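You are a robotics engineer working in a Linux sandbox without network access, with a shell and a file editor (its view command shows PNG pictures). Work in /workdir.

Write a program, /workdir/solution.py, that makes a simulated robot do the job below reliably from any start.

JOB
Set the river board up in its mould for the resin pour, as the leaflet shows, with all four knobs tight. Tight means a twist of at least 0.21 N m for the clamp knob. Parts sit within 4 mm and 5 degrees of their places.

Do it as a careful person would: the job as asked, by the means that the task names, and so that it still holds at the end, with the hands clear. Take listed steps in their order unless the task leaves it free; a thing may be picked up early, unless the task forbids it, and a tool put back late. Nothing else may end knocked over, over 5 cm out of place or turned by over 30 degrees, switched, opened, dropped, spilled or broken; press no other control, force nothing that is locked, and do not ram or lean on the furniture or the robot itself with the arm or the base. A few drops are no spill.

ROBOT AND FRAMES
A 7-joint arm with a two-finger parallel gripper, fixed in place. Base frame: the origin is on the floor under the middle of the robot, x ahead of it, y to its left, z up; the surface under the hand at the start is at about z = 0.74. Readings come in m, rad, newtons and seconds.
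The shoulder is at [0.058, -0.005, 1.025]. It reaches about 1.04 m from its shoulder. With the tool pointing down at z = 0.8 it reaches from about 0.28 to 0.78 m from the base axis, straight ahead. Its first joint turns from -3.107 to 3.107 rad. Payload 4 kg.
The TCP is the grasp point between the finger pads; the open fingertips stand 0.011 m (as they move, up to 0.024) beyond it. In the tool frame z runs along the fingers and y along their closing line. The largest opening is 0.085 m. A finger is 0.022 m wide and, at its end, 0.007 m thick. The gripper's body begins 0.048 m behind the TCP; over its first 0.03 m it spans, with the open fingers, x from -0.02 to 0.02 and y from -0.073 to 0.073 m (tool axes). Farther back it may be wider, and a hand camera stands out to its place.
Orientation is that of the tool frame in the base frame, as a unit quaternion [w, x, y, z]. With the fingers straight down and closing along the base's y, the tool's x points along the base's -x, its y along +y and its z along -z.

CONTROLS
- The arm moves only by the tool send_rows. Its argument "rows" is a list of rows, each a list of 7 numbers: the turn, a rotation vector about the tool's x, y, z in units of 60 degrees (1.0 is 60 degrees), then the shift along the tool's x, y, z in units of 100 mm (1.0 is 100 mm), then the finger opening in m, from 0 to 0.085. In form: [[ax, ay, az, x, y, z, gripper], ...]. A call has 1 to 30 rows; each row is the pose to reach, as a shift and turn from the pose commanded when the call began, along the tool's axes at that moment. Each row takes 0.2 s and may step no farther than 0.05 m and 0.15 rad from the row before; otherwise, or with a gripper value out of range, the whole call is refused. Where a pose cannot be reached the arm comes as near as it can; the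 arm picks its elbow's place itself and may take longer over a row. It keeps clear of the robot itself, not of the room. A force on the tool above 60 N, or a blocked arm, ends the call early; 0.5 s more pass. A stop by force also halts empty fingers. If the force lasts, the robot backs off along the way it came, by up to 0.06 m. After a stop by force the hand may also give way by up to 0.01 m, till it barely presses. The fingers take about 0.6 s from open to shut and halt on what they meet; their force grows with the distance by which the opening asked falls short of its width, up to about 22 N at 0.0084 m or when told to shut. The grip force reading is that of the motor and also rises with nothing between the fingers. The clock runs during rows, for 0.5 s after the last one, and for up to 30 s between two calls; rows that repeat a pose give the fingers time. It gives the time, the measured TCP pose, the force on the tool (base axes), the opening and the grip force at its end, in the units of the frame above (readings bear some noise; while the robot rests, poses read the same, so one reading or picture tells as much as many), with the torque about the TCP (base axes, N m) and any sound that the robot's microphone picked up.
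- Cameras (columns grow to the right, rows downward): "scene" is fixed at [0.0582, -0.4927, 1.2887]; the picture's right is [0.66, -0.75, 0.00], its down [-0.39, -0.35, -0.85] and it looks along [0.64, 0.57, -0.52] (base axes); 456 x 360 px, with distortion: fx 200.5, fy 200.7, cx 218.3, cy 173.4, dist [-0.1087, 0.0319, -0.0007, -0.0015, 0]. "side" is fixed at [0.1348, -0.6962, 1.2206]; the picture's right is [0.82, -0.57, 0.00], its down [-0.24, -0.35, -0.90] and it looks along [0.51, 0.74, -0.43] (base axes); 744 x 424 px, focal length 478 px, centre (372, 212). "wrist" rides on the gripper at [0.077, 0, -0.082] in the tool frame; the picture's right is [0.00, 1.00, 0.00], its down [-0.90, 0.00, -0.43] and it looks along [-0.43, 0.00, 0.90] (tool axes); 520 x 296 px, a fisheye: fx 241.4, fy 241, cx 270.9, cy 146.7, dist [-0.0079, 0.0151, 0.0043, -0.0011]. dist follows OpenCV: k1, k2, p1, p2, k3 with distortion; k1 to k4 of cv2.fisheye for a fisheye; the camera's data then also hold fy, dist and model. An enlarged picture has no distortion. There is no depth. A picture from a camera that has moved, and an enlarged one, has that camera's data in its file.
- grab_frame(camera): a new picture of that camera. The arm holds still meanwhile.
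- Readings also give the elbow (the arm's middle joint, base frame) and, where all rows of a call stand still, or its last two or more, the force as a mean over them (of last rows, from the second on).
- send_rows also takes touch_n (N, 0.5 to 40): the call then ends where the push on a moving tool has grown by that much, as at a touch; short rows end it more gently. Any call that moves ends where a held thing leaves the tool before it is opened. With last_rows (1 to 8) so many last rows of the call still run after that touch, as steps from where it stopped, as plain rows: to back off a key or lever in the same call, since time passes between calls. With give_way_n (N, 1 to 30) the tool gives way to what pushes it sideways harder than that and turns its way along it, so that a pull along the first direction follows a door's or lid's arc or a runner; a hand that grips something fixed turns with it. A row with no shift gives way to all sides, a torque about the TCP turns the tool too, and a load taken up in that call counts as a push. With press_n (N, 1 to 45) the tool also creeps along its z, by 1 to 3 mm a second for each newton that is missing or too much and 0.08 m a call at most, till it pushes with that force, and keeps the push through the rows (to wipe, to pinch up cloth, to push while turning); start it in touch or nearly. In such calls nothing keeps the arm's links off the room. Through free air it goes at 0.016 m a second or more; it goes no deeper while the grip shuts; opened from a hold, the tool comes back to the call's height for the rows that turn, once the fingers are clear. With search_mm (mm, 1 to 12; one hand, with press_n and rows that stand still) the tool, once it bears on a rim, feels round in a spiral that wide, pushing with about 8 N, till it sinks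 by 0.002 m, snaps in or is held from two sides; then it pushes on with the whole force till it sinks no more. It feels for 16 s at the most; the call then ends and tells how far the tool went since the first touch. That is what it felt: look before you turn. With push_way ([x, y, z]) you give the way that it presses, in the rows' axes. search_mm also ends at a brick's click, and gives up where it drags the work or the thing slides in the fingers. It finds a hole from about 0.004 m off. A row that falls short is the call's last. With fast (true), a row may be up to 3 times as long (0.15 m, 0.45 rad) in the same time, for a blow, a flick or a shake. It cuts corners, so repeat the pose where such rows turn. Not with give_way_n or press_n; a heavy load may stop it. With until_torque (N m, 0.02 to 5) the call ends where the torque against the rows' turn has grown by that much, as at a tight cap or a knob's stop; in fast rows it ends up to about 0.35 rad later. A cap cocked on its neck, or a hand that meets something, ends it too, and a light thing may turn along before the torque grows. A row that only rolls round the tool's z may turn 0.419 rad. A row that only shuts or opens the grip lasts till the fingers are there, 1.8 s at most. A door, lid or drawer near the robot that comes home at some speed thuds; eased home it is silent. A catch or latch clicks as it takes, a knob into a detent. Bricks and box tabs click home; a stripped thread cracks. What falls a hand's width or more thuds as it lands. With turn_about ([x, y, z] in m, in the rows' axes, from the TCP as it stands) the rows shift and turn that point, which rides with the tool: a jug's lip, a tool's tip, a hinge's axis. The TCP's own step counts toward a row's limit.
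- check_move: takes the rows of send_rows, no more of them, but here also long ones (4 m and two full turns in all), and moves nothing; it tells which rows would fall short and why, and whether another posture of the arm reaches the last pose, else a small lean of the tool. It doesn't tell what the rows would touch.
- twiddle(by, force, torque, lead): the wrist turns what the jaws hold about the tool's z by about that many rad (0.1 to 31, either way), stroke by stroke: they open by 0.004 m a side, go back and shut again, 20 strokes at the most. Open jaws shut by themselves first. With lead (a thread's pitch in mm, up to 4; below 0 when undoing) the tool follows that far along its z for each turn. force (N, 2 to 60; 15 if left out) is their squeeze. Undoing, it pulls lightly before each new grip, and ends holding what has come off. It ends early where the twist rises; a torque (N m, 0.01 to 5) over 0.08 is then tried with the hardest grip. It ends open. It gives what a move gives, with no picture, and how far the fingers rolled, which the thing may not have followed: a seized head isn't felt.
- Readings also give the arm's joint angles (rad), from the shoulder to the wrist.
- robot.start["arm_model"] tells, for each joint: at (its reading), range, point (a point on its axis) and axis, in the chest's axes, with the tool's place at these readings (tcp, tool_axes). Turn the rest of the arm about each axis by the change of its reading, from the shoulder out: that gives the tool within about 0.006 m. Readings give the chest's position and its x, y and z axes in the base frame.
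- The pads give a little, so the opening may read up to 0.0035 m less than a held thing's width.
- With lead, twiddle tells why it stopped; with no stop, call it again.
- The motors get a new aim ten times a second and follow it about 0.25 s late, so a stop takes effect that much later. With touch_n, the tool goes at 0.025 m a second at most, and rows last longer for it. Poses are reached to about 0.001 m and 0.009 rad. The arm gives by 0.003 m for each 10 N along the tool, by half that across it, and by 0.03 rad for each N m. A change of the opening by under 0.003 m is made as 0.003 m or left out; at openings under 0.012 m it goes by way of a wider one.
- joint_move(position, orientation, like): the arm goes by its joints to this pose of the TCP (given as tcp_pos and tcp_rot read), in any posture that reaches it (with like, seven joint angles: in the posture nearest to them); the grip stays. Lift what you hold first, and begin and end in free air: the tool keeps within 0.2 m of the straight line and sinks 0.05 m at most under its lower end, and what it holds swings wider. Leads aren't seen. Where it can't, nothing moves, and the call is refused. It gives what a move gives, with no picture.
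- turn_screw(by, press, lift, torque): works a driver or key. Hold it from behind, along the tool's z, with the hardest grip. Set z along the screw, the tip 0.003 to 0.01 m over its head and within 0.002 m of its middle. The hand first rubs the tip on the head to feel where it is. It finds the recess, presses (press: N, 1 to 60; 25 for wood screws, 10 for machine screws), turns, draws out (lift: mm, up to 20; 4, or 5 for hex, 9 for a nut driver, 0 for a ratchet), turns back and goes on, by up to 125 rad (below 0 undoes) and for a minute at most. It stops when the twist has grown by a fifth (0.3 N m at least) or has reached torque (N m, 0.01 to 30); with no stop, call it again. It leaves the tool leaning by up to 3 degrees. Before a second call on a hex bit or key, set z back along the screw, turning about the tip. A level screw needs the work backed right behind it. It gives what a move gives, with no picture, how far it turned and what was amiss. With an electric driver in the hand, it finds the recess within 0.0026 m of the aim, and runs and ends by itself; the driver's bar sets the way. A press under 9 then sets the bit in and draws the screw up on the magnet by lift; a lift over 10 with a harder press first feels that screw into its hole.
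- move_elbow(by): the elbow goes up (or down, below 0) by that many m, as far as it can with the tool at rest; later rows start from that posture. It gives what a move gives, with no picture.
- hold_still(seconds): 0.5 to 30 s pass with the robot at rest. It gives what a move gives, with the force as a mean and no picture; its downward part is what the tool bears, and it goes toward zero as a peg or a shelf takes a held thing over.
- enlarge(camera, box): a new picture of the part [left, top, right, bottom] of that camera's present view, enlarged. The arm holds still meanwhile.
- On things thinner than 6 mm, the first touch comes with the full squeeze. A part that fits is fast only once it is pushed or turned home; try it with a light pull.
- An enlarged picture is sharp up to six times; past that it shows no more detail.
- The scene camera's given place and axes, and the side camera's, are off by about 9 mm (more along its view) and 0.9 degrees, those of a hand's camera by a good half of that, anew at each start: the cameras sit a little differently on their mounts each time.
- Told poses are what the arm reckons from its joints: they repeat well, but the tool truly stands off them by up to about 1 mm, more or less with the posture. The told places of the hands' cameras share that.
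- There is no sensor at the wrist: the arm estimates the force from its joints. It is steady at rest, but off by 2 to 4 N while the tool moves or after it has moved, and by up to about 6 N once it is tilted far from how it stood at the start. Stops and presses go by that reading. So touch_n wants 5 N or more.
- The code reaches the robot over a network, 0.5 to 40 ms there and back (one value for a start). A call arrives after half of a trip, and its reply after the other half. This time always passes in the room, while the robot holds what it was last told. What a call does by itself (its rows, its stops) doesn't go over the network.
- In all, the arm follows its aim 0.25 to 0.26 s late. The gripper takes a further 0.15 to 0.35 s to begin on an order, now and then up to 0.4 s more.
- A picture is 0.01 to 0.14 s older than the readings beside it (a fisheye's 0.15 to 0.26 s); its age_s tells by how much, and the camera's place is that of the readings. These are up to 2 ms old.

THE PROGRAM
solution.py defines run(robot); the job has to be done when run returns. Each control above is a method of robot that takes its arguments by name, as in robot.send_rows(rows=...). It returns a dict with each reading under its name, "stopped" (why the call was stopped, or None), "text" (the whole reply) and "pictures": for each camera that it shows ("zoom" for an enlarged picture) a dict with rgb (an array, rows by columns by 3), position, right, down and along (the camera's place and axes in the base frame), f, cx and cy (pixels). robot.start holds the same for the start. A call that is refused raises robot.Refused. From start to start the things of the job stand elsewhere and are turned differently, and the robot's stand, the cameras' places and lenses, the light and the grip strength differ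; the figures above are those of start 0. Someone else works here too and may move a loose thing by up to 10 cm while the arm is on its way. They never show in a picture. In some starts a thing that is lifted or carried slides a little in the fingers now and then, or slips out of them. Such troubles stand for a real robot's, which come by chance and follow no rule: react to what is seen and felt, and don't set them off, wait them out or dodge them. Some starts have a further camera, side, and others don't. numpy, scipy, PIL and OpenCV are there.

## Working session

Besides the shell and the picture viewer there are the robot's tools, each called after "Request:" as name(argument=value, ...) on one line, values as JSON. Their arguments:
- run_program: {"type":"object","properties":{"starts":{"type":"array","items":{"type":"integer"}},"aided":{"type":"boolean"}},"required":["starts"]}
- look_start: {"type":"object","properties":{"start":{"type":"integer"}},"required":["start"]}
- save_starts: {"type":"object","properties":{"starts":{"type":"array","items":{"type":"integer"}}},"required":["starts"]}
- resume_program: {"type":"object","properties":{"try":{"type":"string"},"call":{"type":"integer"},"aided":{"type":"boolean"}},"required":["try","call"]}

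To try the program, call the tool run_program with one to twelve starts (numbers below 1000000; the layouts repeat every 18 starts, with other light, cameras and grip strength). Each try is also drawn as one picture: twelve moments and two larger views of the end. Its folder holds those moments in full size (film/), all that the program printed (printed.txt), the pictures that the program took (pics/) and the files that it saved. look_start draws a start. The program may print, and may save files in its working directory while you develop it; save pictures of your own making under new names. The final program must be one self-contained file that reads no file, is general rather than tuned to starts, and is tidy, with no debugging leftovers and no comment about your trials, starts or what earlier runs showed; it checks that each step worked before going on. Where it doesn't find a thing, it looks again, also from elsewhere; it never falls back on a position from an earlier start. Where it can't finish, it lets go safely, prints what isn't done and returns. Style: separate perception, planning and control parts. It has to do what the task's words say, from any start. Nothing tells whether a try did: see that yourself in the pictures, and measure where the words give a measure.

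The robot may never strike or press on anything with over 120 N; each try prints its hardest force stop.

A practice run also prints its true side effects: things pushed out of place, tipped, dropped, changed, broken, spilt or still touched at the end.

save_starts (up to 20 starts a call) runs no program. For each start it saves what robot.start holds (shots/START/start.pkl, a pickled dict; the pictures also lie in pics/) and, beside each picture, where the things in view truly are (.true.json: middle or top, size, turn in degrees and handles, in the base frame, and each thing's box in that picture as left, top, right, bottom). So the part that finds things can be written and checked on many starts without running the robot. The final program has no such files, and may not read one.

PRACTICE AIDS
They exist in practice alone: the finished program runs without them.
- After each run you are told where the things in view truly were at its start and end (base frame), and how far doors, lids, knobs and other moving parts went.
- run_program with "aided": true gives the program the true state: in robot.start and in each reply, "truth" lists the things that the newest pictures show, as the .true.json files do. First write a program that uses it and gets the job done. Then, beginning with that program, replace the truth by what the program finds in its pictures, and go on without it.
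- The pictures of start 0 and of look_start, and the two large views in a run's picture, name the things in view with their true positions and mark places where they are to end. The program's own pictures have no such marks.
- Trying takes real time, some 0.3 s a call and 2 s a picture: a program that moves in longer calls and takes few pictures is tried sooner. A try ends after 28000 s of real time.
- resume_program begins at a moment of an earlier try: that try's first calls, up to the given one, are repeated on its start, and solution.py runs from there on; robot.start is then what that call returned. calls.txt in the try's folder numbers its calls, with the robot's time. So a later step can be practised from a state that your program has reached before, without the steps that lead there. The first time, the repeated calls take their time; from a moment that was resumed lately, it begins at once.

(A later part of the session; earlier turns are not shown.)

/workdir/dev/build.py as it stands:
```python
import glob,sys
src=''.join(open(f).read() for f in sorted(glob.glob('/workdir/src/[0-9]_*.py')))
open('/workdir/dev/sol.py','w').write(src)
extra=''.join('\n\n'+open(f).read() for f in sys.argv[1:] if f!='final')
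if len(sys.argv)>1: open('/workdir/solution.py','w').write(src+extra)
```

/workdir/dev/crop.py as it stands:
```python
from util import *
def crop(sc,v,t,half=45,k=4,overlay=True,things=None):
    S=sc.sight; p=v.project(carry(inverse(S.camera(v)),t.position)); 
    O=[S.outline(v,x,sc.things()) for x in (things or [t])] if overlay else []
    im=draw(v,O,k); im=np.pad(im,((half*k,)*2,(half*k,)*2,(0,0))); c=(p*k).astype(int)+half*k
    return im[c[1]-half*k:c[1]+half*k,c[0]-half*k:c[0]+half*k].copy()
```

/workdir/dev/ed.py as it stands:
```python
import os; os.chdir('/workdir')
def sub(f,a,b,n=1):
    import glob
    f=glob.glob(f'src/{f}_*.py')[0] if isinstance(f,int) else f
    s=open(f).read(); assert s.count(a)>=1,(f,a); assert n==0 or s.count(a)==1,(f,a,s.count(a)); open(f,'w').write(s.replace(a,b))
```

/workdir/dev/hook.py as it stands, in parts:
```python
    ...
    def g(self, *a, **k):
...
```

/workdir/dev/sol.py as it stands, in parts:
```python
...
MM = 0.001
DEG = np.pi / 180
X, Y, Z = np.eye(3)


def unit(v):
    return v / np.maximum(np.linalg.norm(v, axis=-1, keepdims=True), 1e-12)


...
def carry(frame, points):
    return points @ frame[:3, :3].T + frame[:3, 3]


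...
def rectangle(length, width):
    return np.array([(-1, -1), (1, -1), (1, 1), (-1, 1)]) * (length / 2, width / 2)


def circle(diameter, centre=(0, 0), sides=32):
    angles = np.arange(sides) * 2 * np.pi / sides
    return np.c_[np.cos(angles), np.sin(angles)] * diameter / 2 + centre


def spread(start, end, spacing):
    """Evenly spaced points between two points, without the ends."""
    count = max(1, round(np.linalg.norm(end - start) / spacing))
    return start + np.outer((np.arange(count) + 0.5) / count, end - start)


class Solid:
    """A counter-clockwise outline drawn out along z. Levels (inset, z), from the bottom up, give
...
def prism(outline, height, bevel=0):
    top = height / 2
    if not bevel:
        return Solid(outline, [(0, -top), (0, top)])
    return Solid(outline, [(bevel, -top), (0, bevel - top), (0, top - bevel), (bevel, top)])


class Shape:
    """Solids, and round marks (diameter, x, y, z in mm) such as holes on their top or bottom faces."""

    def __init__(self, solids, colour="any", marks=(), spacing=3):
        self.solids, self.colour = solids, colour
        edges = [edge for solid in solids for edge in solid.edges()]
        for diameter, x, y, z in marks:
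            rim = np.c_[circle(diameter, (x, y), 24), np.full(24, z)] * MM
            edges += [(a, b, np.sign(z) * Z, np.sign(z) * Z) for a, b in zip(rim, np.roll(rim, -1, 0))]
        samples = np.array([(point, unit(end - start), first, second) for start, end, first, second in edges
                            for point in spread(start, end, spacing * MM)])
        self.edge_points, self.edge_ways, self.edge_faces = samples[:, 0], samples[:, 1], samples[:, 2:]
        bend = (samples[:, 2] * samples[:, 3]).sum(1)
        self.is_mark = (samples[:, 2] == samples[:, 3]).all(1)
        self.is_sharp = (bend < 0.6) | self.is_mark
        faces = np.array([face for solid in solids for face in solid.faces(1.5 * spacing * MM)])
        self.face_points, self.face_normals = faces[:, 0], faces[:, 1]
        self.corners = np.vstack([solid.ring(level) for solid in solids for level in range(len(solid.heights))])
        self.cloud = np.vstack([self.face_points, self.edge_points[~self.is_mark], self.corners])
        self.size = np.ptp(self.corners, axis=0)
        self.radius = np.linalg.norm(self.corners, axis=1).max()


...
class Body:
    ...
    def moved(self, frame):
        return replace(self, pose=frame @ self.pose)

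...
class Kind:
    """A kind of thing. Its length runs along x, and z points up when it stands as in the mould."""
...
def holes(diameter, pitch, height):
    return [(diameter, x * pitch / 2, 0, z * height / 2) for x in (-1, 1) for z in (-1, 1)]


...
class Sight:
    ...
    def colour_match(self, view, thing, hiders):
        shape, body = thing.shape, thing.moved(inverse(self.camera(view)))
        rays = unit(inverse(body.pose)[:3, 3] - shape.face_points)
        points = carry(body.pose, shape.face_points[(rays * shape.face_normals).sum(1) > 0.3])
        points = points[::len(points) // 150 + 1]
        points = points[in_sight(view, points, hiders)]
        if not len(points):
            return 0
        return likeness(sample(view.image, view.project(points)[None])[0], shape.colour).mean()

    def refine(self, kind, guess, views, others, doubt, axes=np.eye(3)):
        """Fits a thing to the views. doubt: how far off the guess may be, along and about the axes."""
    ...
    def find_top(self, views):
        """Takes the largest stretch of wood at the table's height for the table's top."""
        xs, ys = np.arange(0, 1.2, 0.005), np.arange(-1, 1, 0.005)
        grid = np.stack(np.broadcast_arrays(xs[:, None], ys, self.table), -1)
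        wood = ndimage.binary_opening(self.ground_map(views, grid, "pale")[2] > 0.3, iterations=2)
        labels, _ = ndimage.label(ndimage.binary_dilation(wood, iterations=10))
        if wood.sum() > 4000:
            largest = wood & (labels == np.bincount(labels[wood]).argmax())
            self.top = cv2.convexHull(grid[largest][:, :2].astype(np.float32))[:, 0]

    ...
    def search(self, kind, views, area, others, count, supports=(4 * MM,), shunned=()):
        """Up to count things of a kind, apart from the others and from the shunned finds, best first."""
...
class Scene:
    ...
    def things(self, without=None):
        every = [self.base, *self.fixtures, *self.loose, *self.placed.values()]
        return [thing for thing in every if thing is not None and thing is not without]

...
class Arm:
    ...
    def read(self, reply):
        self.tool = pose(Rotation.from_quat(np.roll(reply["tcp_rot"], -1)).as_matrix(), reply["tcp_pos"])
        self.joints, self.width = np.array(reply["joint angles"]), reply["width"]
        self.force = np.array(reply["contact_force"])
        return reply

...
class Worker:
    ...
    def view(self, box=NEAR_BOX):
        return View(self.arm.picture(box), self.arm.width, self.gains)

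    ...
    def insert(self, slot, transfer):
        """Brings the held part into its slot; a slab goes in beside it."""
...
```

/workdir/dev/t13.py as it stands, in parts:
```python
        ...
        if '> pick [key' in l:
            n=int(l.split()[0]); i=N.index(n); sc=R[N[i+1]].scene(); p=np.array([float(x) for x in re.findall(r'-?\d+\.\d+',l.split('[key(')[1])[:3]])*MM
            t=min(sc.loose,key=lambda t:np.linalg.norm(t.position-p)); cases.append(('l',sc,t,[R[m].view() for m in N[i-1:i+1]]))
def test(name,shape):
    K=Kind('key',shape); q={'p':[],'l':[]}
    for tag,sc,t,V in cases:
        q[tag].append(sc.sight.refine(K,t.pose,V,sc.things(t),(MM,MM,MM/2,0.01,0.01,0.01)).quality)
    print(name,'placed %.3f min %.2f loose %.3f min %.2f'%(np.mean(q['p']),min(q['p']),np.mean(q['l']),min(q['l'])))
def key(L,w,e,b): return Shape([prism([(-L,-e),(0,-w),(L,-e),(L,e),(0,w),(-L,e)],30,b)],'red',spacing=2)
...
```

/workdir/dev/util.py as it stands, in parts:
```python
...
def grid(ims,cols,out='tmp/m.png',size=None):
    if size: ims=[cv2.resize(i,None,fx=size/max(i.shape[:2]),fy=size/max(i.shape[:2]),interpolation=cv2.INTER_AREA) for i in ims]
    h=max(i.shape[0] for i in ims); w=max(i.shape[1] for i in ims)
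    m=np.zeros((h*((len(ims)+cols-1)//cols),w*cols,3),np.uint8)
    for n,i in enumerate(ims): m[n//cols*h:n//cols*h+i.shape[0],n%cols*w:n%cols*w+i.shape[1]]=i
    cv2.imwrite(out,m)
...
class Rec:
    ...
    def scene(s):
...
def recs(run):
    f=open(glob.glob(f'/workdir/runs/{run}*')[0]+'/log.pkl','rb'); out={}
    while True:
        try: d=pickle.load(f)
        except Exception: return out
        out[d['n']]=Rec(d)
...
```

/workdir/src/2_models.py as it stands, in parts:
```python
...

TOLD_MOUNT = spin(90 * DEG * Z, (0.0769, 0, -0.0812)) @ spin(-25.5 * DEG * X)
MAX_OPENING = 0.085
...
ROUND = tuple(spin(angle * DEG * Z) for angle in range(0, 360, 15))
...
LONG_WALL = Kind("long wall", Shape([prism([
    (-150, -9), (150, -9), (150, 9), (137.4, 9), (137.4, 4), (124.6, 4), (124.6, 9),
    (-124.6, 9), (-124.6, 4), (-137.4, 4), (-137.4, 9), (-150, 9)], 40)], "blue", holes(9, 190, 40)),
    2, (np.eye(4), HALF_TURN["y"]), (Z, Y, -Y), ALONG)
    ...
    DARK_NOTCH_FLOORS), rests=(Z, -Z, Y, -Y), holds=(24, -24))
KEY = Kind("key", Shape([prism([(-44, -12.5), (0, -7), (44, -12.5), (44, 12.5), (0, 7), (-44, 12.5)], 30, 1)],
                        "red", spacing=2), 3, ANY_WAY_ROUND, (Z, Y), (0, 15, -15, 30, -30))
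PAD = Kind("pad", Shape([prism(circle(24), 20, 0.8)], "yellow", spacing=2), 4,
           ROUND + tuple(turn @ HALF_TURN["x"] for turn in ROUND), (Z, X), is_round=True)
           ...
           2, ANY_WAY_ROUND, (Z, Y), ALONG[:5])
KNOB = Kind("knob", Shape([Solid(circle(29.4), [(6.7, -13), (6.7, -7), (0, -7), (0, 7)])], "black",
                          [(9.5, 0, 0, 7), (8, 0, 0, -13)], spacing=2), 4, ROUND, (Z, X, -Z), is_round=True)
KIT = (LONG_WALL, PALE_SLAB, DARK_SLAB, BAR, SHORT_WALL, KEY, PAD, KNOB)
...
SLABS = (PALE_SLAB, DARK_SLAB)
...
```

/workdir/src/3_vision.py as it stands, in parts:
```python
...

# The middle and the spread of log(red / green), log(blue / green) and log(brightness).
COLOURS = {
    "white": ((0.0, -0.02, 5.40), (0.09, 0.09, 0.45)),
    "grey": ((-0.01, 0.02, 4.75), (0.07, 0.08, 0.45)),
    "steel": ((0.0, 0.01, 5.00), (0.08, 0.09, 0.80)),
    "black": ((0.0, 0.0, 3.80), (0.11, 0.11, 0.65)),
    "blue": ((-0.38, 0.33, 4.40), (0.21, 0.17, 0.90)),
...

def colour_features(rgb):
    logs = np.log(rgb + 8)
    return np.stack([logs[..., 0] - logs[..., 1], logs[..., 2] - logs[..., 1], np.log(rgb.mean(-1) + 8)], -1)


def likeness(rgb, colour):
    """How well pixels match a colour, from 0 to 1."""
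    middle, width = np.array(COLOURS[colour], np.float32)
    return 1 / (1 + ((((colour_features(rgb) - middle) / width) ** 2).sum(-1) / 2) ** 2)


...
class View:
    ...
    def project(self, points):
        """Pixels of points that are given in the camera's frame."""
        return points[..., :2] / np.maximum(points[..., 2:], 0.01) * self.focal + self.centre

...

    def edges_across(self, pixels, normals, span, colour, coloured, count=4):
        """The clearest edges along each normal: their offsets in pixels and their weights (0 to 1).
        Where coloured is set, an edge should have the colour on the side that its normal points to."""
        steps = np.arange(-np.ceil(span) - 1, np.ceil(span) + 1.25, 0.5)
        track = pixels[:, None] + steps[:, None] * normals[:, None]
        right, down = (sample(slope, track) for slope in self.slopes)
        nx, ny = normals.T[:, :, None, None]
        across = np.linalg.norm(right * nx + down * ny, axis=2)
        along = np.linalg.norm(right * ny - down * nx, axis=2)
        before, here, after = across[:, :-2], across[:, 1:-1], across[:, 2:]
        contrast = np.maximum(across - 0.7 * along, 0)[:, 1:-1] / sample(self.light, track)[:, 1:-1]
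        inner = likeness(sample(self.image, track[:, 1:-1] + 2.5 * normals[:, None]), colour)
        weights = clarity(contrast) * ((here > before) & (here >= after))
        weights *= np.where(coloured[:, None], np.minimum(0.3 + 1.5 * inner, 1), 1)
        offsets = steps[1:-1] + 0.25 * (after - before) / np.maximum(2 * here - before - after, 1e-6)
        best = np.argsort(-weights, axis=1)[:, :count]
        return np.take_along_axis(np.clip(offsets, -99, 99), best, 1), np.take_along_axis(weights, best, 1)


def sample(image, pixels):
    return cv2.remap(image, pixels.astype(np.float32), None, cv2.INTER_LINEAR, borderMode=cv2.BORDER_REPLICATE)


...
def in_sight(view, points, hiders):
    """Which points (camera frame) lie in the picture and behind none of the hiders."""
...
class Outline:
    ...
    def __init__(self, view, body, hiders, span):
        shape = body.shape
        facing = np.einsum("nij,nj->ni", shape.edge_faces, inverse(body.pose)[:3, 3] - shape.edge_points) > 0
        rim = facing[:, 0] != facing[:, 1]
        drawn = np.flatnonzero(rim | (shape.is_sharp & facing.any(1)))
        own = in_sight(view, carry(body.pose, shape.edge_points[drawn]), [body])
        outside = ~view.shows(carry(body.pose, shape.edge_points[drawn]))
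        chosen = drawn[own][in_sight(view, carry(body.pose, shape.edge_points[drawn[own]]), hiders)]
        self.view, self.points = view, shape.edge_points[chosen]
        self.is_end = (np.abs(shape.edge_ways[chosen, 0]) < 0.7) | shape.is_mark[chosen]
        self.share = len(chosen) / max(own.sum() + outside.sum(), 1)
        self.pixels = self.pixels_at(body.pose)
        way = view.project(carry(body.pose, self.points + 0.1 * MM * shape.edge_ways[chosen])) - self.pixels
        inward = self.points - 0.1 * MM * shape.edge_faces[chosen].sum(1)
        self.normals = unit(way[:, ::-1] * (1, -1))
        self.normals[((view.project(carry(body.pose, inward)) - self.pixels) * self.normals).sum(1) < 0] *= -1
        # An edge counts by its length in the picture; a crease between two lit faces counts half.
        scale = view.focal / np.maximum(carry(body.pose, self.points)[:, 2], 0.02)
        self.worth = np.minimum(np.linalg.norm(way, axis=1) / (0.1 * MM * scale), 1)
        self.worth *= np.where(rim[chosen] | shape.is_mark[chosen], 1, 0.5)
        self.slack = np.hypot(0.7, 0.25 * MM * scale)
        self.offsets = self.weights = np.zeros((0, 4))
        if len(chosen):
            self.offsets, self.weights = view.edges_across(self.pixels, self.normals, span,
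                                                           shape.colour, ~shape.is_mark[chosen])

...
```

```bash
cd /workdir && sed -i '$d' dev/t13.py && cat >> dev/t13.py <<'EOF'
for a in ((44,6,12.2,1),(44,6,12,1),(44,5.6,12.2,1),(44,5.6,12.5,1),(43.8,6,12.2,1),(43.8,5.7,12,0.8),(44,5.8,12.2,0.6),(44,6,12.3,1.5)): test(a,key(*a))
EOF
python dev/t13.py 2>/dev/null; grep -h -B0 -E "send_rows 1 " runs/017_start7/log.txt | awk '$1>214 && $1<300' | cut -c1-90 | head -12
```

```text
(44, 6, 12.2, 1) placed 0.710 min 0.61 loose 0.749 min 0.66
(44, 6, 12, 1) placed 0.711 min 0.63 loose 0.715 min 0.64
(44, 5.6, 12.2, 1) placed 0.707 min 0.62 loose 0.711 min 0.64
(44, 5.6, 12.5, 1) placed 0.690 min 0.56 loose 0.747 min 0.67
(43.8, 6, 12.2, 1) placed 0.678 min 0.49 loose 0.719 min 0.58
(43.8, 5.7, 12, 0.8) placed 0.712 min 0.66 loose 0.642 min 0.54
(44, 5.8, 12.2, 0.6) placed 0.712 min 0.60 loose 0.761 min 0.70
(44, 6, 12.3, 1.5) placed 0.715 min 0.63 loose 0.739 min 0.61
 221  339.4    . send_rows 1  (264.1 -121.2 912.2 | -20.5 -0.1 179.9) w38.9 F [2.7 0.7 0. 
 227  347.6    . send_rows 1  (304.8 -91.1 782.0 | 49.1 8.0 174.9) w15.1 F [ 1.9 -1.   1.4
 232  353.8    . send_rows 1  (492.9 85.6 877.0 | -0.2 -0.1 179.7) w15.1 F [ 3.2 -0.9  0.2
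 236  360.1    . send_rows 1  (493.9 85.7 795.1 | -0.2 -0.3 -180.0) w27.1 F [ 1.2 -1.2  1.
 250  375.4    . send_rows 1  (312.3 -226.4 902.2 | -35.1 -11.9 -179.9) w31.2 F [ 0.9  0.9
 256  384.3    . send_rows 1  (383.8 -226.5 781.7 | 10.8 0.6 -179.8) w15.6 F [ 1.7 -1.5  0
 261  391.6    . send_rows 1  (490.7 133.5 876.1 | -0.5 -0.1 -180.0) w15.6 F [ 0.5 -0.9 -0
 264  397.0    . send_rows 1  (490.9 133.8 793.6 | -0.5 0.0 180.0) w27.1 F [ 2.  -0.7  2.4
 278  411.7    . send_rows 1  (260.5 -180.2 901.9 | -32.9 -12.1 -179.9) w39.1 F [1.3 1.3 0
 284  419.4    . send_rows 1  (331.9 -178.8 781.8 | -0.9 0.2 -179.9) w15.1 F [1.2 0.1 1.7]
 289  425.9    . send_rows 1  (498.7 37.6 875.4 | -0.6 -0.1 -179.7) w15.1 F [1.1 1.8 0.6] 
 293  432.2    . send_rows 1  (498.4 38.0 793.8 | -0.6 -0.5 -179.8) w27.1 F [ 2.2 -1.   0.
```

```bash
cd /workdir && awk '$1>=142 && $1<=149' runs/017_start12/log.txt | grep -vE "send_rows" | cut -c1-230; echo; awk '$1>=272 && $1<=290' runs/017_start3/log.txt | grep -vE "send_rows" | cut -c1-230; echo; awk '$1>=419 && $1<=452' runs/017_start12/log.txt | grep -vE "send_rows" | cut -c1-230; echo; awk '$1>=846 && $1<=880' runs/017_start12/log.txt | cut -c1-260
```

```text
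 142  232.7   < find_at slot short wall[-131.    0.] -> short wall(501.8 209.9 780.6 | -1.7 0.1 0.2)q0.80 
 142  232.7  > fill [slot pale slab[ 0. 47.]] 
 142  232.7   > inspect [pale slab(416.2 319.9 758.7 | 1.6 -0.0 -0.0)q0.69 0] 
 148  238.6    < search knob -> [knob(276.3 298.2 820.4 | 3.0 -57.5 -2.5)q0.42] 24.7s
 148  238.6    review [v145 v148] pale slab(416.4 320.1 758.8 | 1.6 -0.0 -0.0)q0.79 gone [knob(232.5 265.2 754.6 | -177.5 -88.0 90.1)q0.11] 25.5s
 148  238.6   < transfer pale slab(416.4 320.1 758.8 | 1.6 -0.0 -0.0)q0.79 -> transfer[pickup[(24.0 1.7 17.2 | 0.0 0.0 180.0) w41.3 b15 o63.3 c0.78] goal(526.3 77.8 770.4 | -91.6 0.0 0.0) o47.3 c1.39] 
 148  238.6   > pick [pale slab(416.4 320.1 758.8 | 1.6 -0.0 -0.0)q0.79 pickup[(24.0 1.7 17.2 | 0.0 0.0 180.0) w41.3 b15 o63.3 c0.78] [v145 v148]] 

 272  404.6   < find_at slot key[-48.  -3.] -> key(557.8 177.0 774.6 | 4.1 -0.1 -0.9)q0.46 
 272  404.6  > fill [slot key[48.  6.]] 
 272  404.6   > inspect [key(338.5 -178.9 764.9 | -1.4 0.3 -1.8)q0.65 0] 
 278  410.6    review [v275 v278] key(337.6 -179.2 762.7 | -1.3 -0.0 -0.1)q0.57 gone [] 1.0s
 278  410.6   < transfer key(337.6 -179.2 762.7 | -1.3 -0.0 -0.1)q0.57 -> transfer[pickup[(0.0 0.0 19.3 | 0.0 0.0 180.0) w16.8 b20 o38.8 c0.00] goal(572.2 81.7 775.2 | 3.3 0.0 0.0) o26.8 c0.00] 
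 278  410.6   > pick [key(337.6 -179.2 762.7 | -1.3 -0.0 -0.1)q0.57 pickup[(0.0 0.0 19.3 | 0.0 0.0 180.0) w16.8 b20 o38.8 c0.00] [v275 v278]] 
 282  415.6   ! pick the key isn't where it was
 282  415.6  ! fill the key isn't where it was
 282  415.6  > recover [] 
 282  415.6  > fill [slot key[48.  6.]] 
 282  415.6   > inspect [key(337.6 -179.2 762.7 | -1.3 -0.0 -0.1)q0.57 60] 
 288  422.2    review [v285 v288] key(338.3 -179.1 764.6 | -0.9 -0.8 -3.8)q0.79 gone [] 0.8s
 288  422.2   < transfer key(338.3 -179.1 764.6 | -0.9 -0.8 -3.8)q0.79 -> transfer[pickup[(0.0 0.0 19.3 | 0.0 0.0 180.0) w16.8 b20 o38.8 c0.07] goal(572.2 81.7 775.2 | 3.3 0.0 0.0) o26.8 c0.07] 
 288  422.2   > pick [key(338.3 -179.1 764.6 | -0.9 -0.8 -3.8)q0.79 pickup[(0.0 0.0 19.3 | 0.0 0.0 180.0) w16.8 b20 o38.8 c0.07] [v285 v288]] 

 419  628.0   < find_at slot pad[ 95. -47.] -> pad(446.6 -15.2 790.5 | -91.6 1.0 2.2)q0.78 
 419  628.0  > fill [slot pad[-95. -47.]] 
 419  628.0   > inspect [pad(258.7 -373.2 752.0 | 86.5 -79.5 -90.0)q0.48 0] 
 425  634.3    review [v422 v425] pad(259.4 -372.9 751.8 | 85.6 -79.5 -89.9)q0.66 gone [] 1.5s
 425  634.3   < staging pad(259.4 -372.9 751.8 | 85.6 -79.5 -89.9)q0.66 -> transfer[pickup[(16.4 -4.4 17.0 | 165.0 -45.0 180.0) w23.9 b15 o37.9 c4.38] goal(360.0 -480.0 750.0 | 30.0 0.0 0.0) o33.9 c5.44] 
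 425  634.3   > pick [pad(259.4 -372.9 751.8 | 85.6 -79.5 -89.9)q0.66 pickup[(16.4 -4.4 17.0 | 165.0 -45.0 180.0) w23.9 b15 o37.9 c4.38] [v422 v425]] 
 434  648.8   > set_down [(360.0 -480.0 750.0 | 30.0 0.0 0.0) 0.0339] 
 438  656.6    < in_hand  -> pad(-4.6 -0.0 26.5 | 156.9 48.5 162.4)q0.69 
 438  656.6    moved -3.7 -0.0 3.9 -0.0 -5.8 -0.1 0.69
 438  656.6    > lower [(377.0 -475.4 770.3 | -165.1 -50.8 -179.9) 0.0040] 
 441  660.9    < lower  -> -0.0036 
 441  660.9    > release [0.0339] 
 443  663.9   > inspect [pad(360.9 -480.1 746.4 | 30.3 0.0 0.1)q0.69] 
 450  673.0    review [v447 v450] pad(360.0 -480.1 750.6 | 24.9 0.0 -0.0)q0.66 gone [] 1.2s
 450  673.0   < transfer pad(360.0 -480.1 750.6 | 24.9 0.0 -0.0)q0.66 -> transfer[pickup[(0.0 -0.0 19.0 | -90.0 0.0 180.0) w24.0 b15 o46.0 c0.30] goal(452.2 175.0 790.4 | 103.4 0.0 -0.0) o29.9 c0.78] 
 450  673.0   > pick [pad(360.0 -480.1 750.6 | 24.9 0.0 -0.0)q0.66 pickup[(0.0 -0.0 19.0 | -90.0 0.0 180.0) w24.0 b15 o46.0 c0.30] [v447 v450]] 

 847 2096.6    < search knob -> [] 15.2s
 847 2096.6    review [v844 v847] knob(228.7 -175.7 747.3 | -40.3 -75.7 40.1)q0.27 gone [knob(228.7 -175.7 747.3 | -40.3 -75.7 40.1)q0.27] 16.4s
 847 2096.6   > survey [16] 
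 848 2115.9    . send_rows 11  (448.9 -136.2 1097.1 | -19.2 -10.0 179.9) w44.9 F [-0.7  1.5  0.3] q [ 1.8  1.6  1.3 -0.3]  
 851 2119.0    . send_rows 7  (612.8 -272.6 1088.6 | -26.3 -17.7 -179.9) w44.9 F [-2.   1.2  0.7] q [ 2.1  1.1  1.4 -0.4]  
 854 2123.5    . send_rows 10  (674.6 37.6 1089.9 | 3.7 -18.1 179.9) w44.9 F [-1.7  1.3  1. ] q [ 2.   1.1  1.4 -0.4]  
 857 2127.2    . send_rows 10  (587.4 312.1 1088.0 | 31.2 -18.2 -179.7) w44.9 F [-0.2 -0.5  0.3] q [ 1.6  1.1  1.5 -0.6]  
 858 2127.9    . send_rows 2 {'touch_n': 15} (587.2 312.0 1091.2 | 31.2 -18.2 -179.7) w44.9 F [-0.6  0.  -0.2] q [ 1.6  1.1  1.5 -0.6]  
 859 2128.8    . send_rows 1  (584.6 315.0 1091.2 | 31.6 -18.3 -179.7) w44.9 F [-0.8  1.4  1.2] q [ 1.6  1.1  1.6 -0.6]  
 860 2129.5    . send_rows 3 {'touch_n': 15} (585.0 314.0 1095.7 | 31.6 -18.4 -179.7) w44.9 F [ 0.1  1.2 -0.7] q [ 1.6  1.1  1.6 -0.6]  
 861 2130.3    . send_rows 1  (584.6 315.5 1095.6 | 31.6 -18.9 -179.7) w44.9 F [-0.8  0.2 -0.5] q [ 1.6  1.1  1.6 -0.6]  
 861 2130.3   ! survey the arm couldn't get there
 861 2130.3  ! fill the arm couldn't get there
 861 2130.3  > recover [] 
 861 2130.3  > fill [slot knob[-95. -79.]] 
 861 2130.3   > survey [0] 
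 862 2134.5    . send_rows 17  (396.7 -237.1 1096.4 | -35.0 -9.8 180.0) w44.9 F [0.4 1.6 0. ] q [ 1.2  1.6  1.7 -0.8]  
 865 2138.3    . send_rows 7  (515.5 -412.2 1088.5 | -42.2 -17.8 180.0) w44.9 F [-0.3  1.2  0.1] q [ 1.5  1.1  1.6 -0.6]  
 868 2142.0    . send_rows 10  (660.7 -130.0 1087.8 | -12.2 -17.8 179.9) w44.9 F [-0.9 -0.4  0.1] q [ 1.5  1.1  1.6 -0.6]  
 871 2145.7    . send_rows 10  (645.2 186.2 1088.6 | 18.0 -17.7 179.9) w44.9 F [-0.4  0.2  0.4] q [ 1.5  1.1  1.6 -0.6]  
 874 2149.1    . send_rows 10  (589.8 309.0 1089.3 | 30.3 -18.2 -179.8) w44.9 F [-1.8  0.7  2. ] q [ 1.6  1.1  1.6 -0.6]  
 875 2149.8    . send_rows 2 {'touch_n': 15} (590.5 308.2 1094.4 | 30.3 -18.2 -179.8) w44.9 F [-0.1  1.2 -0.1] q [ 1.6  1.1  1.6 -0.6]  
 876 2150.6    . send_rows 5  (589.3 309.6 1095.5 | 30.1 -18.2 -179.3) w44.9 F [-0.3  0.7  1.9] q [ 1.6  1.1  1.6 -0.6]  
 877 2151.6    . send_rows 3 {'touch_n': 15} (589.6 307.4 1106.4 | 30.1 -18.7 -179.3) w44.9 F [0.1 0.4 0.7] q [ 1.7  1.1  1.5 -0.5]  
 878 2152.5    . send_rows 5  (587.6 310.7 1105.9 | 30.1 -18.7 -179.3) w44.9 F [0.5 0.6 1.4] q [ 1.6  1.1  1.6 -0.6]  
 878 2152.5   ! survey the arm couldn't get there
 878 2152.5  ! fill the arm couldn't get there
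 878 2152.5  > recover [] 
 878 2152.5  > fill [slot knob[-95. -79.]] 
 878 2152.5   > survey [4] 
 879 2156.3    . send_rows 16  (415.4 -214.0 1095.2 | -30.6 -10.2 -179.7) w44.9 F [0.  0.8 0.9] q [ 1.2  1.6  1.6 -0.8]  
```

```bash
cd /workdir && for s in 3 7 12 17; do python - <<EOF
import re
out=[]
for l in open('runs/017_start$s/log.txt'):
    m=re.search(r'q \[(.*?)\]',l)
    if m: out.append((int(l.split()[0]),float(m[1].split()[0])))
print($s,' '.join('%d:%.1f'%(out[i][0],max((q for n,q in out[i:i+20]),key=abs)) for i in range(0,len(out),20)))
EOF
done; awk '$1>=656 && $1<=690' runs/017_start12/log.txt | grep send_rows | cut -c1-160
```

```text
3 1:-0.4 47:-0.4 79:0.3 113:0.2 151:0.5 177:0.4 207:-0.1 239:-0.3 279:0.3 317:0.2 351:-0.4 385:0.9 417:0.9 453:0.2 487:0.4 521:0.8 547:0.4 575:0.5 605:0.7 633:0.5
7 1:-0.4 47:-0.4 79:0.3 117:0.3 153:0.6 179:0.6 207:0.4 241:0.8 279:0.8 313:0.8 347:0.9 379:1.1 419:1.1 453:1.2 487:1.0 513:0.5 543:0.8 571:0.6
12 1:-0.4 47:-0.4 79:0.4 115:0.4 153:0.6 179:0.6 207:0.4 241:0.9 279:0.9 313:0.8 347:0.8 383:1.0 417:1.3 451:0.7 485:0.7 517:0.9 551:1.0 577:0.8 605:0.8 639:0.9 697:1.1 755:1.0 815:2.1 865:1.7
17 1:-0.4 47:-0.5 79:-0.5 115:0.2 153:0.5 179:0.4 207:0.2 241:0.4 279:0.5 313:0.6 347:0.6 379:0.7 413:0.8 451:0.8 485:0.9 517:0.9 545:-0.4 573:0.6 601:0.8 631:0.7
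 657 1351.6    . send_rows 7  (434.5 195.5 891.8 | 22.3 -11.8 179.8) w44.9 F [-0.6  0.   0.3] q [0.4 2.  0.6 0.1]  
 660 1353.7    . send_rows 2  (465.9 120.7 892.3 | 22.3 -11.8 -180.0) w44.9 F [-2.   0.3  0.3] q [0.4 2.  0.6 0.4]  
 663 1386.0    . send_rows 3  (449.4 87.6 887.7 | 7.4 -11.7 -179.8) w44.9 F [0.1 0.2 0.1] q [0.5 2.1 0.5 0.2]  
 666 1388.1    . send_rows 2  (459.3 8.2 887.9 | 7.5 -11.7 -179.8) w44.9 F [-0.5  1.2 -0.1] q [0.5 2.1 0.6 0.5]  
 669 1396.1    . send_rows 7  (538.8 228.6 890.6 | 21.5 -11.9 179.8) w44.9 F [-2.7  0.2  1.6] q [0.4 1.7 0.7 0.2]  
 672 1398.4    . send_rows 3  (568.1 154.0 892.0 | 21.4 -12.1 -179.8) w44.9 F [-1.1  0.6  1.1] q [0.4 1.7 0.7 0.4]  
 675 1422.3    . send_rows 14  (379.6 -260.4 1098.8 | -39.4 -9.9 179.9) w44.9 F [-1.8  0.2 -1. ] q [0.9 1.6 1.3 0.1]  
 678 1425.4    . send_rows 7  (487.5 -443.9 1089.7 | -45.9 -17.6 179.8) w44.9 F [-0.6  0.6 -0.8] q [0.8 1.1 1.3 0.3]  
 681 1429.1    . send_rows 10  (651.6 -173.2 1089.9 | -16.1 -17.9 179.6) w44.9 F [0.5 1.  0.1] q [0.7 1.1 1.3 0.3]  
 684 1433.5    . send_rows 10  (658.4 142.5 1088.7 | 13.6 -17.8 179.8) w44.9 F [-0.5  1.   0.2] q [0.6 1.1 1.3 0.2]  
 687 1437.2    . send_rows 10  (505.5 421.4 1089.4 | 43.6 -17.9 179.9) w44.9 F [0.1 0.4 0.3] q [0.4 1.1 1.2 0.2]  
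 690 1440.2    . send_rows 6  (373.2 264.1 1097.1 | 40.8 -10.1 -179.9) w44.9 F [ 0.   2.1 -1.7] q [0.4 1.6 1.3 0.1]  
```

```bash
cd /workdir && python - <<'EOF' 2>/dev/null
import sys; sys.path.insert(0,'dev')
from crop import *
ims=[]
for run,n in (('017_start12',346),('017_start12',438),('017_start17',346)):
    R=recs(run); v=R[n].view(); sc=R[n].scene(); t=sc.held.moved(v.tool)
    sc.loose=[];ims+=[crop(sc,v,t,75,3,overlay=False),crop(sc,v,t,75,3)]
grid(ims[0::2]+ims[1::2],3,size=340)
EOF
```

```text
(no output)
```

View /workdir/tmp/m.png

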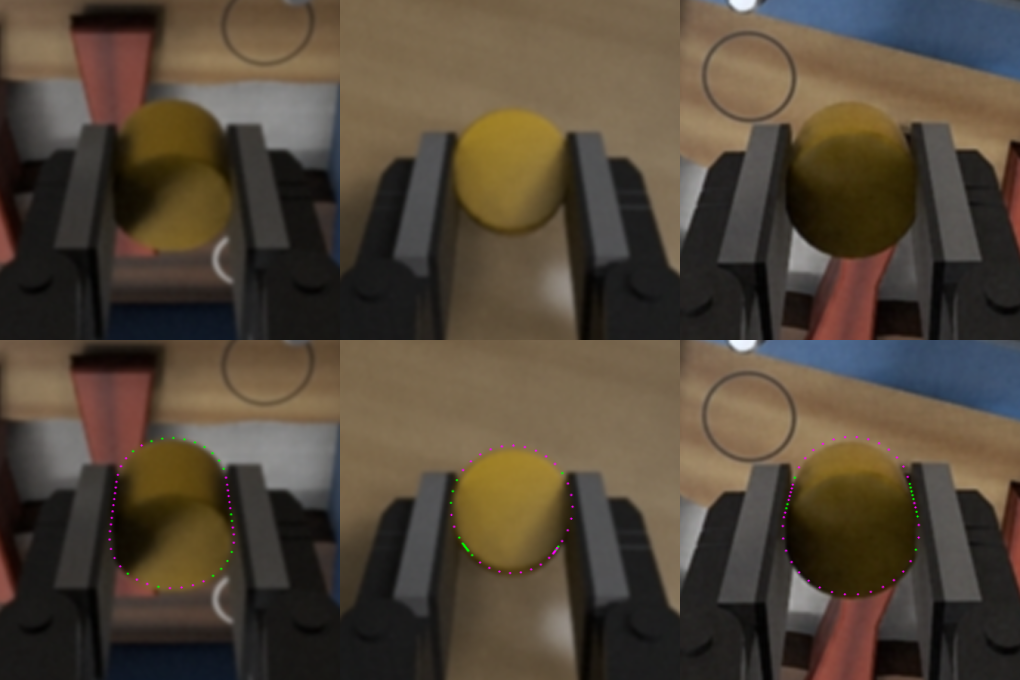

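```bash
cd /workdir && cat > dev/cases.py <<'EOF'
from util import *
import re
def cases_of(name,runs):
    cases=[]
    for run in runs:
        R=recs(run); N=sorted(R)
        for l in open(glob.glob(f'runs/{run}')[0]+'/log.txt'):
            if not l.split() or not l.split()[0].isdigit(): continue
            n=int(l.split()[0])
            if n not in R or n==N[-1]: continue
            i=N.index(n); pos=lambda s:np.array([float(x) for x in re.findall(r'-?\d+\.\d+',s)[:3]])*MM
            if f'< find_at slot {name}' in l:
                sc=R[N[i+1]].scene(); p=pos(l.split('->')[1]); t=min(sc.things(),key=lambda t:np.linalg.norm(t.position-p))
                if t.kind.name==name: cases.append(('p',sc,t,[R[m].view() for m in N[i-1:i+1]],run,n))
            if f'> pick [{name}' in l:
                sc=R[N[i+1]].scene(); p=pos(l.split(f'[{name}(')[1])
                t=min(sc.loose,key=lambda t:np.linalg.norm(t.position-p)); cases.append(('l',sc,t,[R[m].view() for m in N[i-1:i+1]],run,n))
            if f'< in_hand  -> {name}' in l:
                sc=R[n].scene(); cases.append(('h',sc,sc.held,[R[n].view()],run,n))
    return cases
def test(cases,name,shape):
    K=Kind('x',shape); q={'p':[],'l':[],'h':[]}; dz={'p':[],'l':[],'h':[]}
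    for tag,sc,t,V,run,n in cases:
        if tag=='h':
            f=sc.sight.refine(K,V[0].tool@t.pose,V,[],(0.4*MM,0.5*MM,0.7*MM,0.003,0.004,0.012),V[0].tool[:3,:3]); g=V[0].tool@t.pose
        else: f=sc.sight.refine(K,t.pose,V,sc.things(t),(MM,MM,MM,0.01,0.01,0.01)); g=t.pose
        q[tag].append(f.quality); dz[tag].append((f.position-g[:3,3])[2]*1000)
    print(name,' '.join('%s %.3f min %.2f dz %.1f'%(k,np.mean(v),min(v),np.mean(dz[k])) for k,v in q.items() if v))
R17=('017_start12','017_start3','017_start17','017_start7')
EOF
python - <<'EOF' 2>/dev/null
import sys; sys.path.insert(0,'dev')
from cases import *
C=cases_of('pad',R17)
for d,h,b in ((24,20,.8),(24,20,1.5),(23.5,20,.8),(23.5,20,1.3),(23.5,19.5,.8),(23,20,.8),(23,19.5,.8),(23.6,19.6,0),(23,19,0)): test(C,(d,h,b),Shape([prism(circle(d),h,b)],'yellow',spacing=2))
C=cases_of('bar',R17)
for l,w,h,b,d in ((192,22,16,0,10.4),(192,22,16,0.8,10.4),(192,21.5,15.5,0,10.4),(191.4,21.4,15.6,0,10)): test(C,(l,w,h,b,d),Shape([prism(rectangle(l,w),h,b)],'steel',holes(d,158,h)))
EOF
```

```text
(24, 20, 0.8) p 0.698 min 0.49 dz 0.7 l 0.733 min 0.65 dz 0.1 h 0.540 min 0.22 dz 0.2
(24, 20, 1.5) p 0.684 min 0.43 dz 0.9 l 0.736 min 0.59 dz 0.5 h 0.448 min 0.26 dz 0.4
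(23.5, 20, 0.8) p 0.666 min 0.39 dz 0.7 l 0.750 min 0.58 dz 0.2 h 0.522 min 0.40 dz 0.3
(23.5, 20, 1.3) p 0.650 min 0.44 dz 0.9 l 0.731 min 0.59 dz 0.4 h 0.415 min 0.26 dz 0.4
(23.5, 19.5, 0.8) p 0.666 min 0.38 dz 0.8 l 0.740 min 0.58 dz 0.3 h 0.469 min 0.31 dz 0.4
(23, 20, 0.8) p 0.591 min 0.38 dz 0.7 l 0.615 min 0.46 dz 0.3 h 0.416 min 0.28 dz 0.4
(23, 19.5, 0.8) p 0.570 min 0.37 dz 0.8 l 0.592 min 0.49 dz 0.4 h 0.359 min 0.23 dz 0.4
(23.6, 19.6, 0) p 0.758 min 0.61 dz 0.4 l 0.771 min 0.63 dz -0.1 h 0.555 min 0.37 dz 0.1
(23, 19, 0) p 0.666 min 0.53 dz 0.6 l 0.640 min 0.53 dz 0.2 h 0.490 min 0.39 dz 0.4
(192, 22, 16, 0, 10.4) p 0.717 min 0.68 dz 0.5 l 0.667 min 0.60 dz 0.4 h 0.777 min 0.72 dz 0.1
(192, 22, 16, 0.8, 10.4) p 0.706 min 0.64 dz 0.7 l 0.465 min 0.23 dz 2.7 h 0.823 min 0.75 dz 0.1
(192, 21.5, 15.5, 0, 10.4) p 0.706 min 0.64 dz 0.4 l 0.702 min 0.66 dz 0.3 h 0.831 min 0.76 dz 0.7
(191.4, 21.4, 15.6, 0, 10) p 0.728 min 0.64 dz 0.5 l 0.775 min 0.70 dz 0.5 h 0.849 min 0.83 dz 0.2
```

```bash
cd /workdir && cat > /tmp/e2.py <<'EOF'
import sys,re; sys.path.insert(0,'dev')
from ed import *
s=open('src/3_vision.py').read()
a=s.index('# The middle and the spread'); b=s.index('def colour_features')
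open('src/3_vision.py','w').write(s[:a]+s[b:])
sub(2,'''TOLD_MOUNT = spin''','''# Colours: the middle and the spread of log(red / green), log(blue / green) and log(brightness).
WHITE = (0.0, -0.02, 5.40), (0.09, 0.09, 0.45)
GREY = (-0.01, 0.02, 4.75), (0.07, 0.08, 0.45)
STEEL = (0.0, 0.01, 5.00), (0.08, 0.09, 0.80)
BLACK = (0.0, 0.0, 3.80), (0.11, 0.11, 0.65)
BRASS = (0.22, -0.75, 4.20), (0.14, 0.27, 0.90)
BLUE = (-0.38, 0.33, 4.40), (0.21, 0.17, 0.90)
DARK_WOOD = (0.22, -0.14, 4.20), (0.13, 0.10, 0.65)
PALE_WOOD = (0.21, -0.36, 4.95), (0.10, 0.14, 0.65)
RED = (0.60, -0.12, 4.35), (0.23, 0.14, 0.80)
YELLOW = (0.23, -1.05, 4.75), (0.15, 0.33, 0.90)

TOLD_MOUNT = spin''')
s=open('src/2_models.py').read()
for k,v in dict(white='WHITE',grey='GREY',steel='STEEL',blue='BLUE',dark='DARK_WOOD',pale='PALE_WOOD',red='RED',yellow='YELLOW').items(): s=s.replace(f'"{k}"',v)
open('src/2_models.py','w').write(s)
sub(2,'''Shape([Solid(circle(29.4), [(6.7, -13), (6.7, -7), (0, -7), (0, 7)])], "black",
                          [(9.5, 0, 0, 7), (8, 0, 0, -13)], spacing=2), 4, ROUND, (Z, X, -Z), is_round=True)''',
'''Shape([prism(circle(29.4), 14), Solid(circle(16), [(0, -13), (0, -7)])], (BLACK, BRASS),
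                          [(9.5, 0, 0, 7), (8, 0, 0, -13)], spacing=2), 4, ROUND, (Z, X, -Z), is_round=True)''')
sub(2,'prism([(-44, -12.5), (0, -7), (44, -12.5), (44, 12.5), (0, 7), (-44, 12.5)], 30, 1)','prism([(-44, -12.2), (0, -6), (44, -12.2), (44, 12.2), (0, 6), (-44, 12.2)], 30, 0.8)')
sub(2,'prism(circle(24), 20, 0.8)','prism(circle(23.7), 19.7)')
sub(2,'prism(rectangle(192, 22), 16)], STEEL, holes(10.4, 158, 16)','prism(rectangle(191.4, 21.4), 15.6)], STEEL, holes(10, 158, 15.6)')
sub(1,'''    """Solids, and round marks (diameter, x, y, z in mm) such as holes on their top or bottom faces."""

    def __init__(self, solids, colour="any", marks=(), spacing=3):
        self.solids, self.colour = solids, colour
        edges = [edge for solid in solids for edge in solid.edges()]
        for diameter, x, y, z in marks:
            rim = np.c_[circle(diameter, (x, y), 24), np.full(24, z)] * MM
            edges += [(a, b, np.sign(z) * Z, np.sign(z) * Z) for a, b in zip(rim, np.roll(rim, -1, 0))]
        samples = np.array([(point, unit(end - start), first, second) for start, end, first, second in edges
                            for point in spread(start, end, spacing * MM)])
        self.edge_points, self.edge_ways, self.edge_faces = samples[:, 0], samples[:, 1], samples[:, 2:]
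        bend = (samples[:, 2] * samples[:, 3]).sum(1)
        self.is_mark = (samples[:, 2] == samples[:, 3]).all(1)
        self.is_sharp = (bend < 0.6) | self.is_mark
        faces = np.array([face for solid in solids for face in solid.faces(1.5 * spacing * MM)])
        self.face_points, self.face_normals = faces[:, 0], faces[:, 1]
''','''    """Solids of one colour or of a colour each, and round marks (diameter, x, y, z in mm) such as
    holes on their top or bottom faces."""

    def __init__(self, solids, colours=ANY_COLOUR, marks=(), spacing=3):
        colours = np.broadcast_to(np.float32(colours), (len(solids), 2, 3))
        self.solids, self.colour = solids, colours[0]
        edges = [(*edge, colour) for solid, colour in zip(solids, colours) for edge in solid.edges()]
        for diameter, x, y, z in marks:
            rim = np.c_[circle(diameter, (x, y), 24), np.full(24, z)] * MM
            edges += [(a, b, np.sign(z) * Z, np.sign(z) * Z, ANY_COLOUR) for a, b in zip(rim, np.roll(rim, -1, 0))]
        samples = np.array([(point, unit(end - start), first, second, *colour)
                            for start, end, first, second, colour in edges
                            for point in spread(start, end, spacing * MM)])
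        self.edge_points, self.edge_ways = samples[:, 0], samples[:, 1]
        self.edge_faces, self.edge_colours = samples[:, 2:4], samples[:, 4:]
        self.is_mark = (samples[:, 2] == samples[:, 3]).all(1)
        self.is_sharp = ((samples[:, 2] * samples[:, 3]).sum(1) < 0.6) | self.is_mark
        faces = np.array([(*face, *colour) for solid, colour in zip(solids, colours)
                          for face in solid.faces(1.5 * spacing * MM)])
        self.face_points, self.face_normals, self.face_colours = faces[:, 0], faces[:, 1], faces[:, 2:]
''')
sub(1,'X, Y, Z = np.eye(3)\n','X, Y, Z = np.eye(3)\nANY_COLOUR = (0, 0, 0), (99, 99, 99)\n')
sub(3,"    middle, width = np.array(COLOURS[colour], np.float32)\n","    middle, width = np.moveaxis(np.float32(colour), -2, 0)\n")
sub(3,"span, colour, coloured, count=4):","span, colours, count=4):")
sub(3,"        Where coloured is set, an edge should have the colour on the side that its normal points to.","        Each edge should have its colour on the side that its normal points to.")
sub(3,"normals[:, None]), colour)","normals[:, None]), colours[:, None])")
sub(3,"        weights *= np.where(coloured[:, None], np.minimum(0.3 + 1.5 * inner, 1), 1)\n","        weights *= np.minimum(0.3 + 1.5 * inner, 1)\n")
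sub(3,"""view.edges_across(self.pixels, self.normals, span,
                                                           shape.colour, ~shape.is_mark[chosen])""","view.edges_across(self.pixels, self.normals, span, shape.edge_colours[chosen])")
sub(4,'''        points = carry(body.pose, shape.face_points[(rays * shape.face_normals).sum(1) > 0.3])
        points = points[::len(points) // 150 + 1]
        points = points[in_sight(view, points, hiders)]
        if not len(points):
            return 0
        return likeness(sample(view.image, view.project(points)[None])[0], shape.colour).mean()
''','''        chosen = np.flatnonzero((rays * shape.face_normals).sum(1) > 0.3)
        chosen = chosen[::len(chosen) // 150 + 1]
        chosen = chosen[in_sight(view, carry(body.pose, shape.face_points[chosen]), [body, *hiders])]
        if not len(chosen):
            return 0
        pixels = view.project(carry(body.pose, shape.face_points[chosen]))
        return likeness(sample(view.image, pixels[None])[0], shape.face_colours[chosen]).mean()
''')
sub(4,'grid, "pale")','grid, PALE_WOOD)')
EOF
python /tmp/e2.py && python - <<'EOF' 2>&1 | tail -32
import sys; sys.path.insert(0,'dev')
from cases import *
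C=cases_of('pad',R17); test(C,'pad',PAD.shape)
C=cases_of('knob',R17)
for d,h,c,b in ((29.4,14,16,9.5),(29,14,16,9.5),(29.4,13.4,16,9.5),(29,13.4,16,9),(29.8,14,16,9),(29.4,14,16,8.6),(29.4,14,16,10.2)): test(C,(d,h,c,b),Shape([prism(circle(d),h),Solid(circle(c),[(0,-13),(0,-h/2)])],(BLACK,BRASS),[(b,0,0,h/2),(8,0,0,-13)],spacing=2))
C=cases_of('short wall',R17)
for l,w,h,b in ((148.8,12,40,1),(148.2,11.4,39.4,0),(148.8,12,40,0.5),(148.4,11.6,40,0.8),(148.8,11.4,39.6,0)): test(C,(l,w,h,b),Shape([prism(rectangle(l,w),h,b)],BLUE))
C=cases_of('long wall',R17)
for i,d in ((0,9),(0.3,9),(0,8.6),(0,9.6)): 
    s=LONG_WALL.shape.solids[0]; test(C,(i,d),Shape([Solid(s.outline*1000,[(i,-20+i),(i,20-i)])],BLUE,holes(d,190,40-2*i)))
for K in SLABS: test(cases_of(K.name,R17),K.name,K.shape)
EOF
```

```text
pad p 0.763 min 0.62 dz 0.4 l 0.772 min 0.67 dz -0.1 h 0.574 min 0.42 dz 0.1
(29.4, 14, 16, 9.5) l 0.695 min 0.65 dz 0.3 h 0.685 min 0.56 dz -0.3
(29, 14, 16, 9.5) l 0.702 min 0.66 dz 0.2 h 0.730 min 0.61 dz -0.1
(29.4, 13.4, 16, 9.5) l 0.703 min 0.66 dz 0.4 h 0.701 min 0.58 dz -0.1
(29, 13.4, 16, 9) l 0.628 min 0.57 dz 0.6 h 0.664 min 0.59 dz 0.3
(29.8, 14, 16, 9) l 0.570 min 0.53 dz 0.5 h 0.528 min 0.43 dz -0.3
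(29.4, 14, 16, 8.6) l 0.563 min 0.50 dz 0.6 h 0.525 min 0.45 dz 0.0
(29.4, 14, 16, 10.2) l 0.748 min 0.69 dz 0.1 h 0.706 min 0.59 dz -0.6
(148.8, 12, 40, 1) p 0.828 min 0.79 dz 0.7 l 0.661 min 0.60 dz 0.1 h 0.732 min 0.60 dz 0.0
(148.2, 11.4, 39.4, 0) p 0.665 min 0.58 dz 0.6 l 0.664 min 0.59 dz 0.3 h 0.571 min 0.48 dz 0.2
(148.8, 12, 40, 0.5) p 0.784 min 0.65 dz 0.7 l 0.659 min 0.60 dz -0.1 h 0.734 min 0.59 dz -0.0
(148.4, 11.6, 40, 0.8) p 0.793 min 0.71 dz 0.8 l 0.667 min 0.59 dz 0.1 h 0.611 min 0.47 dz 0.1
(148.8, 11.4, 39.6, 0) p 0.688 min 0.55 dz 0.5 l 0.688 min 0.63 dz 0.0 h 0.610 min 0.51 dz 0.1
(0, 9) p 0.757 min 0.70 dz 0.8 l 0.748 min 0.68 dz 0.3 h 0.879 min 0.83 dz 0.3
(0.3, 9) p 0.650 min 0.54 dz 0.8 l 0.704 min 0.68 dz 0.3 h 0.839 min 0.81 dz 0.9
(0, 8.6) p 0.739 min 0.67 dz 0.7 l 0.764 min 0.75 dz 0.2 h 0.710 min 0.64 dz 0.7
(0, 9.6) p 0.759 min 0.72 dz 0.9 l 0.688 min 0.63 dz 0.2 h 0.813 min 0.79 dz -0.9
pale slab p 0.835 min 0.80 dz 1.2 l 0.808 min 0.79 dz 0.3 h 0.672 min 0.61 dz -0.0
dark slab p 0.829 min 0.80 dz 0.9 l 0.833 min 0.81 dz 0.3 h 0.750 min 0.71 dz 0.0
```

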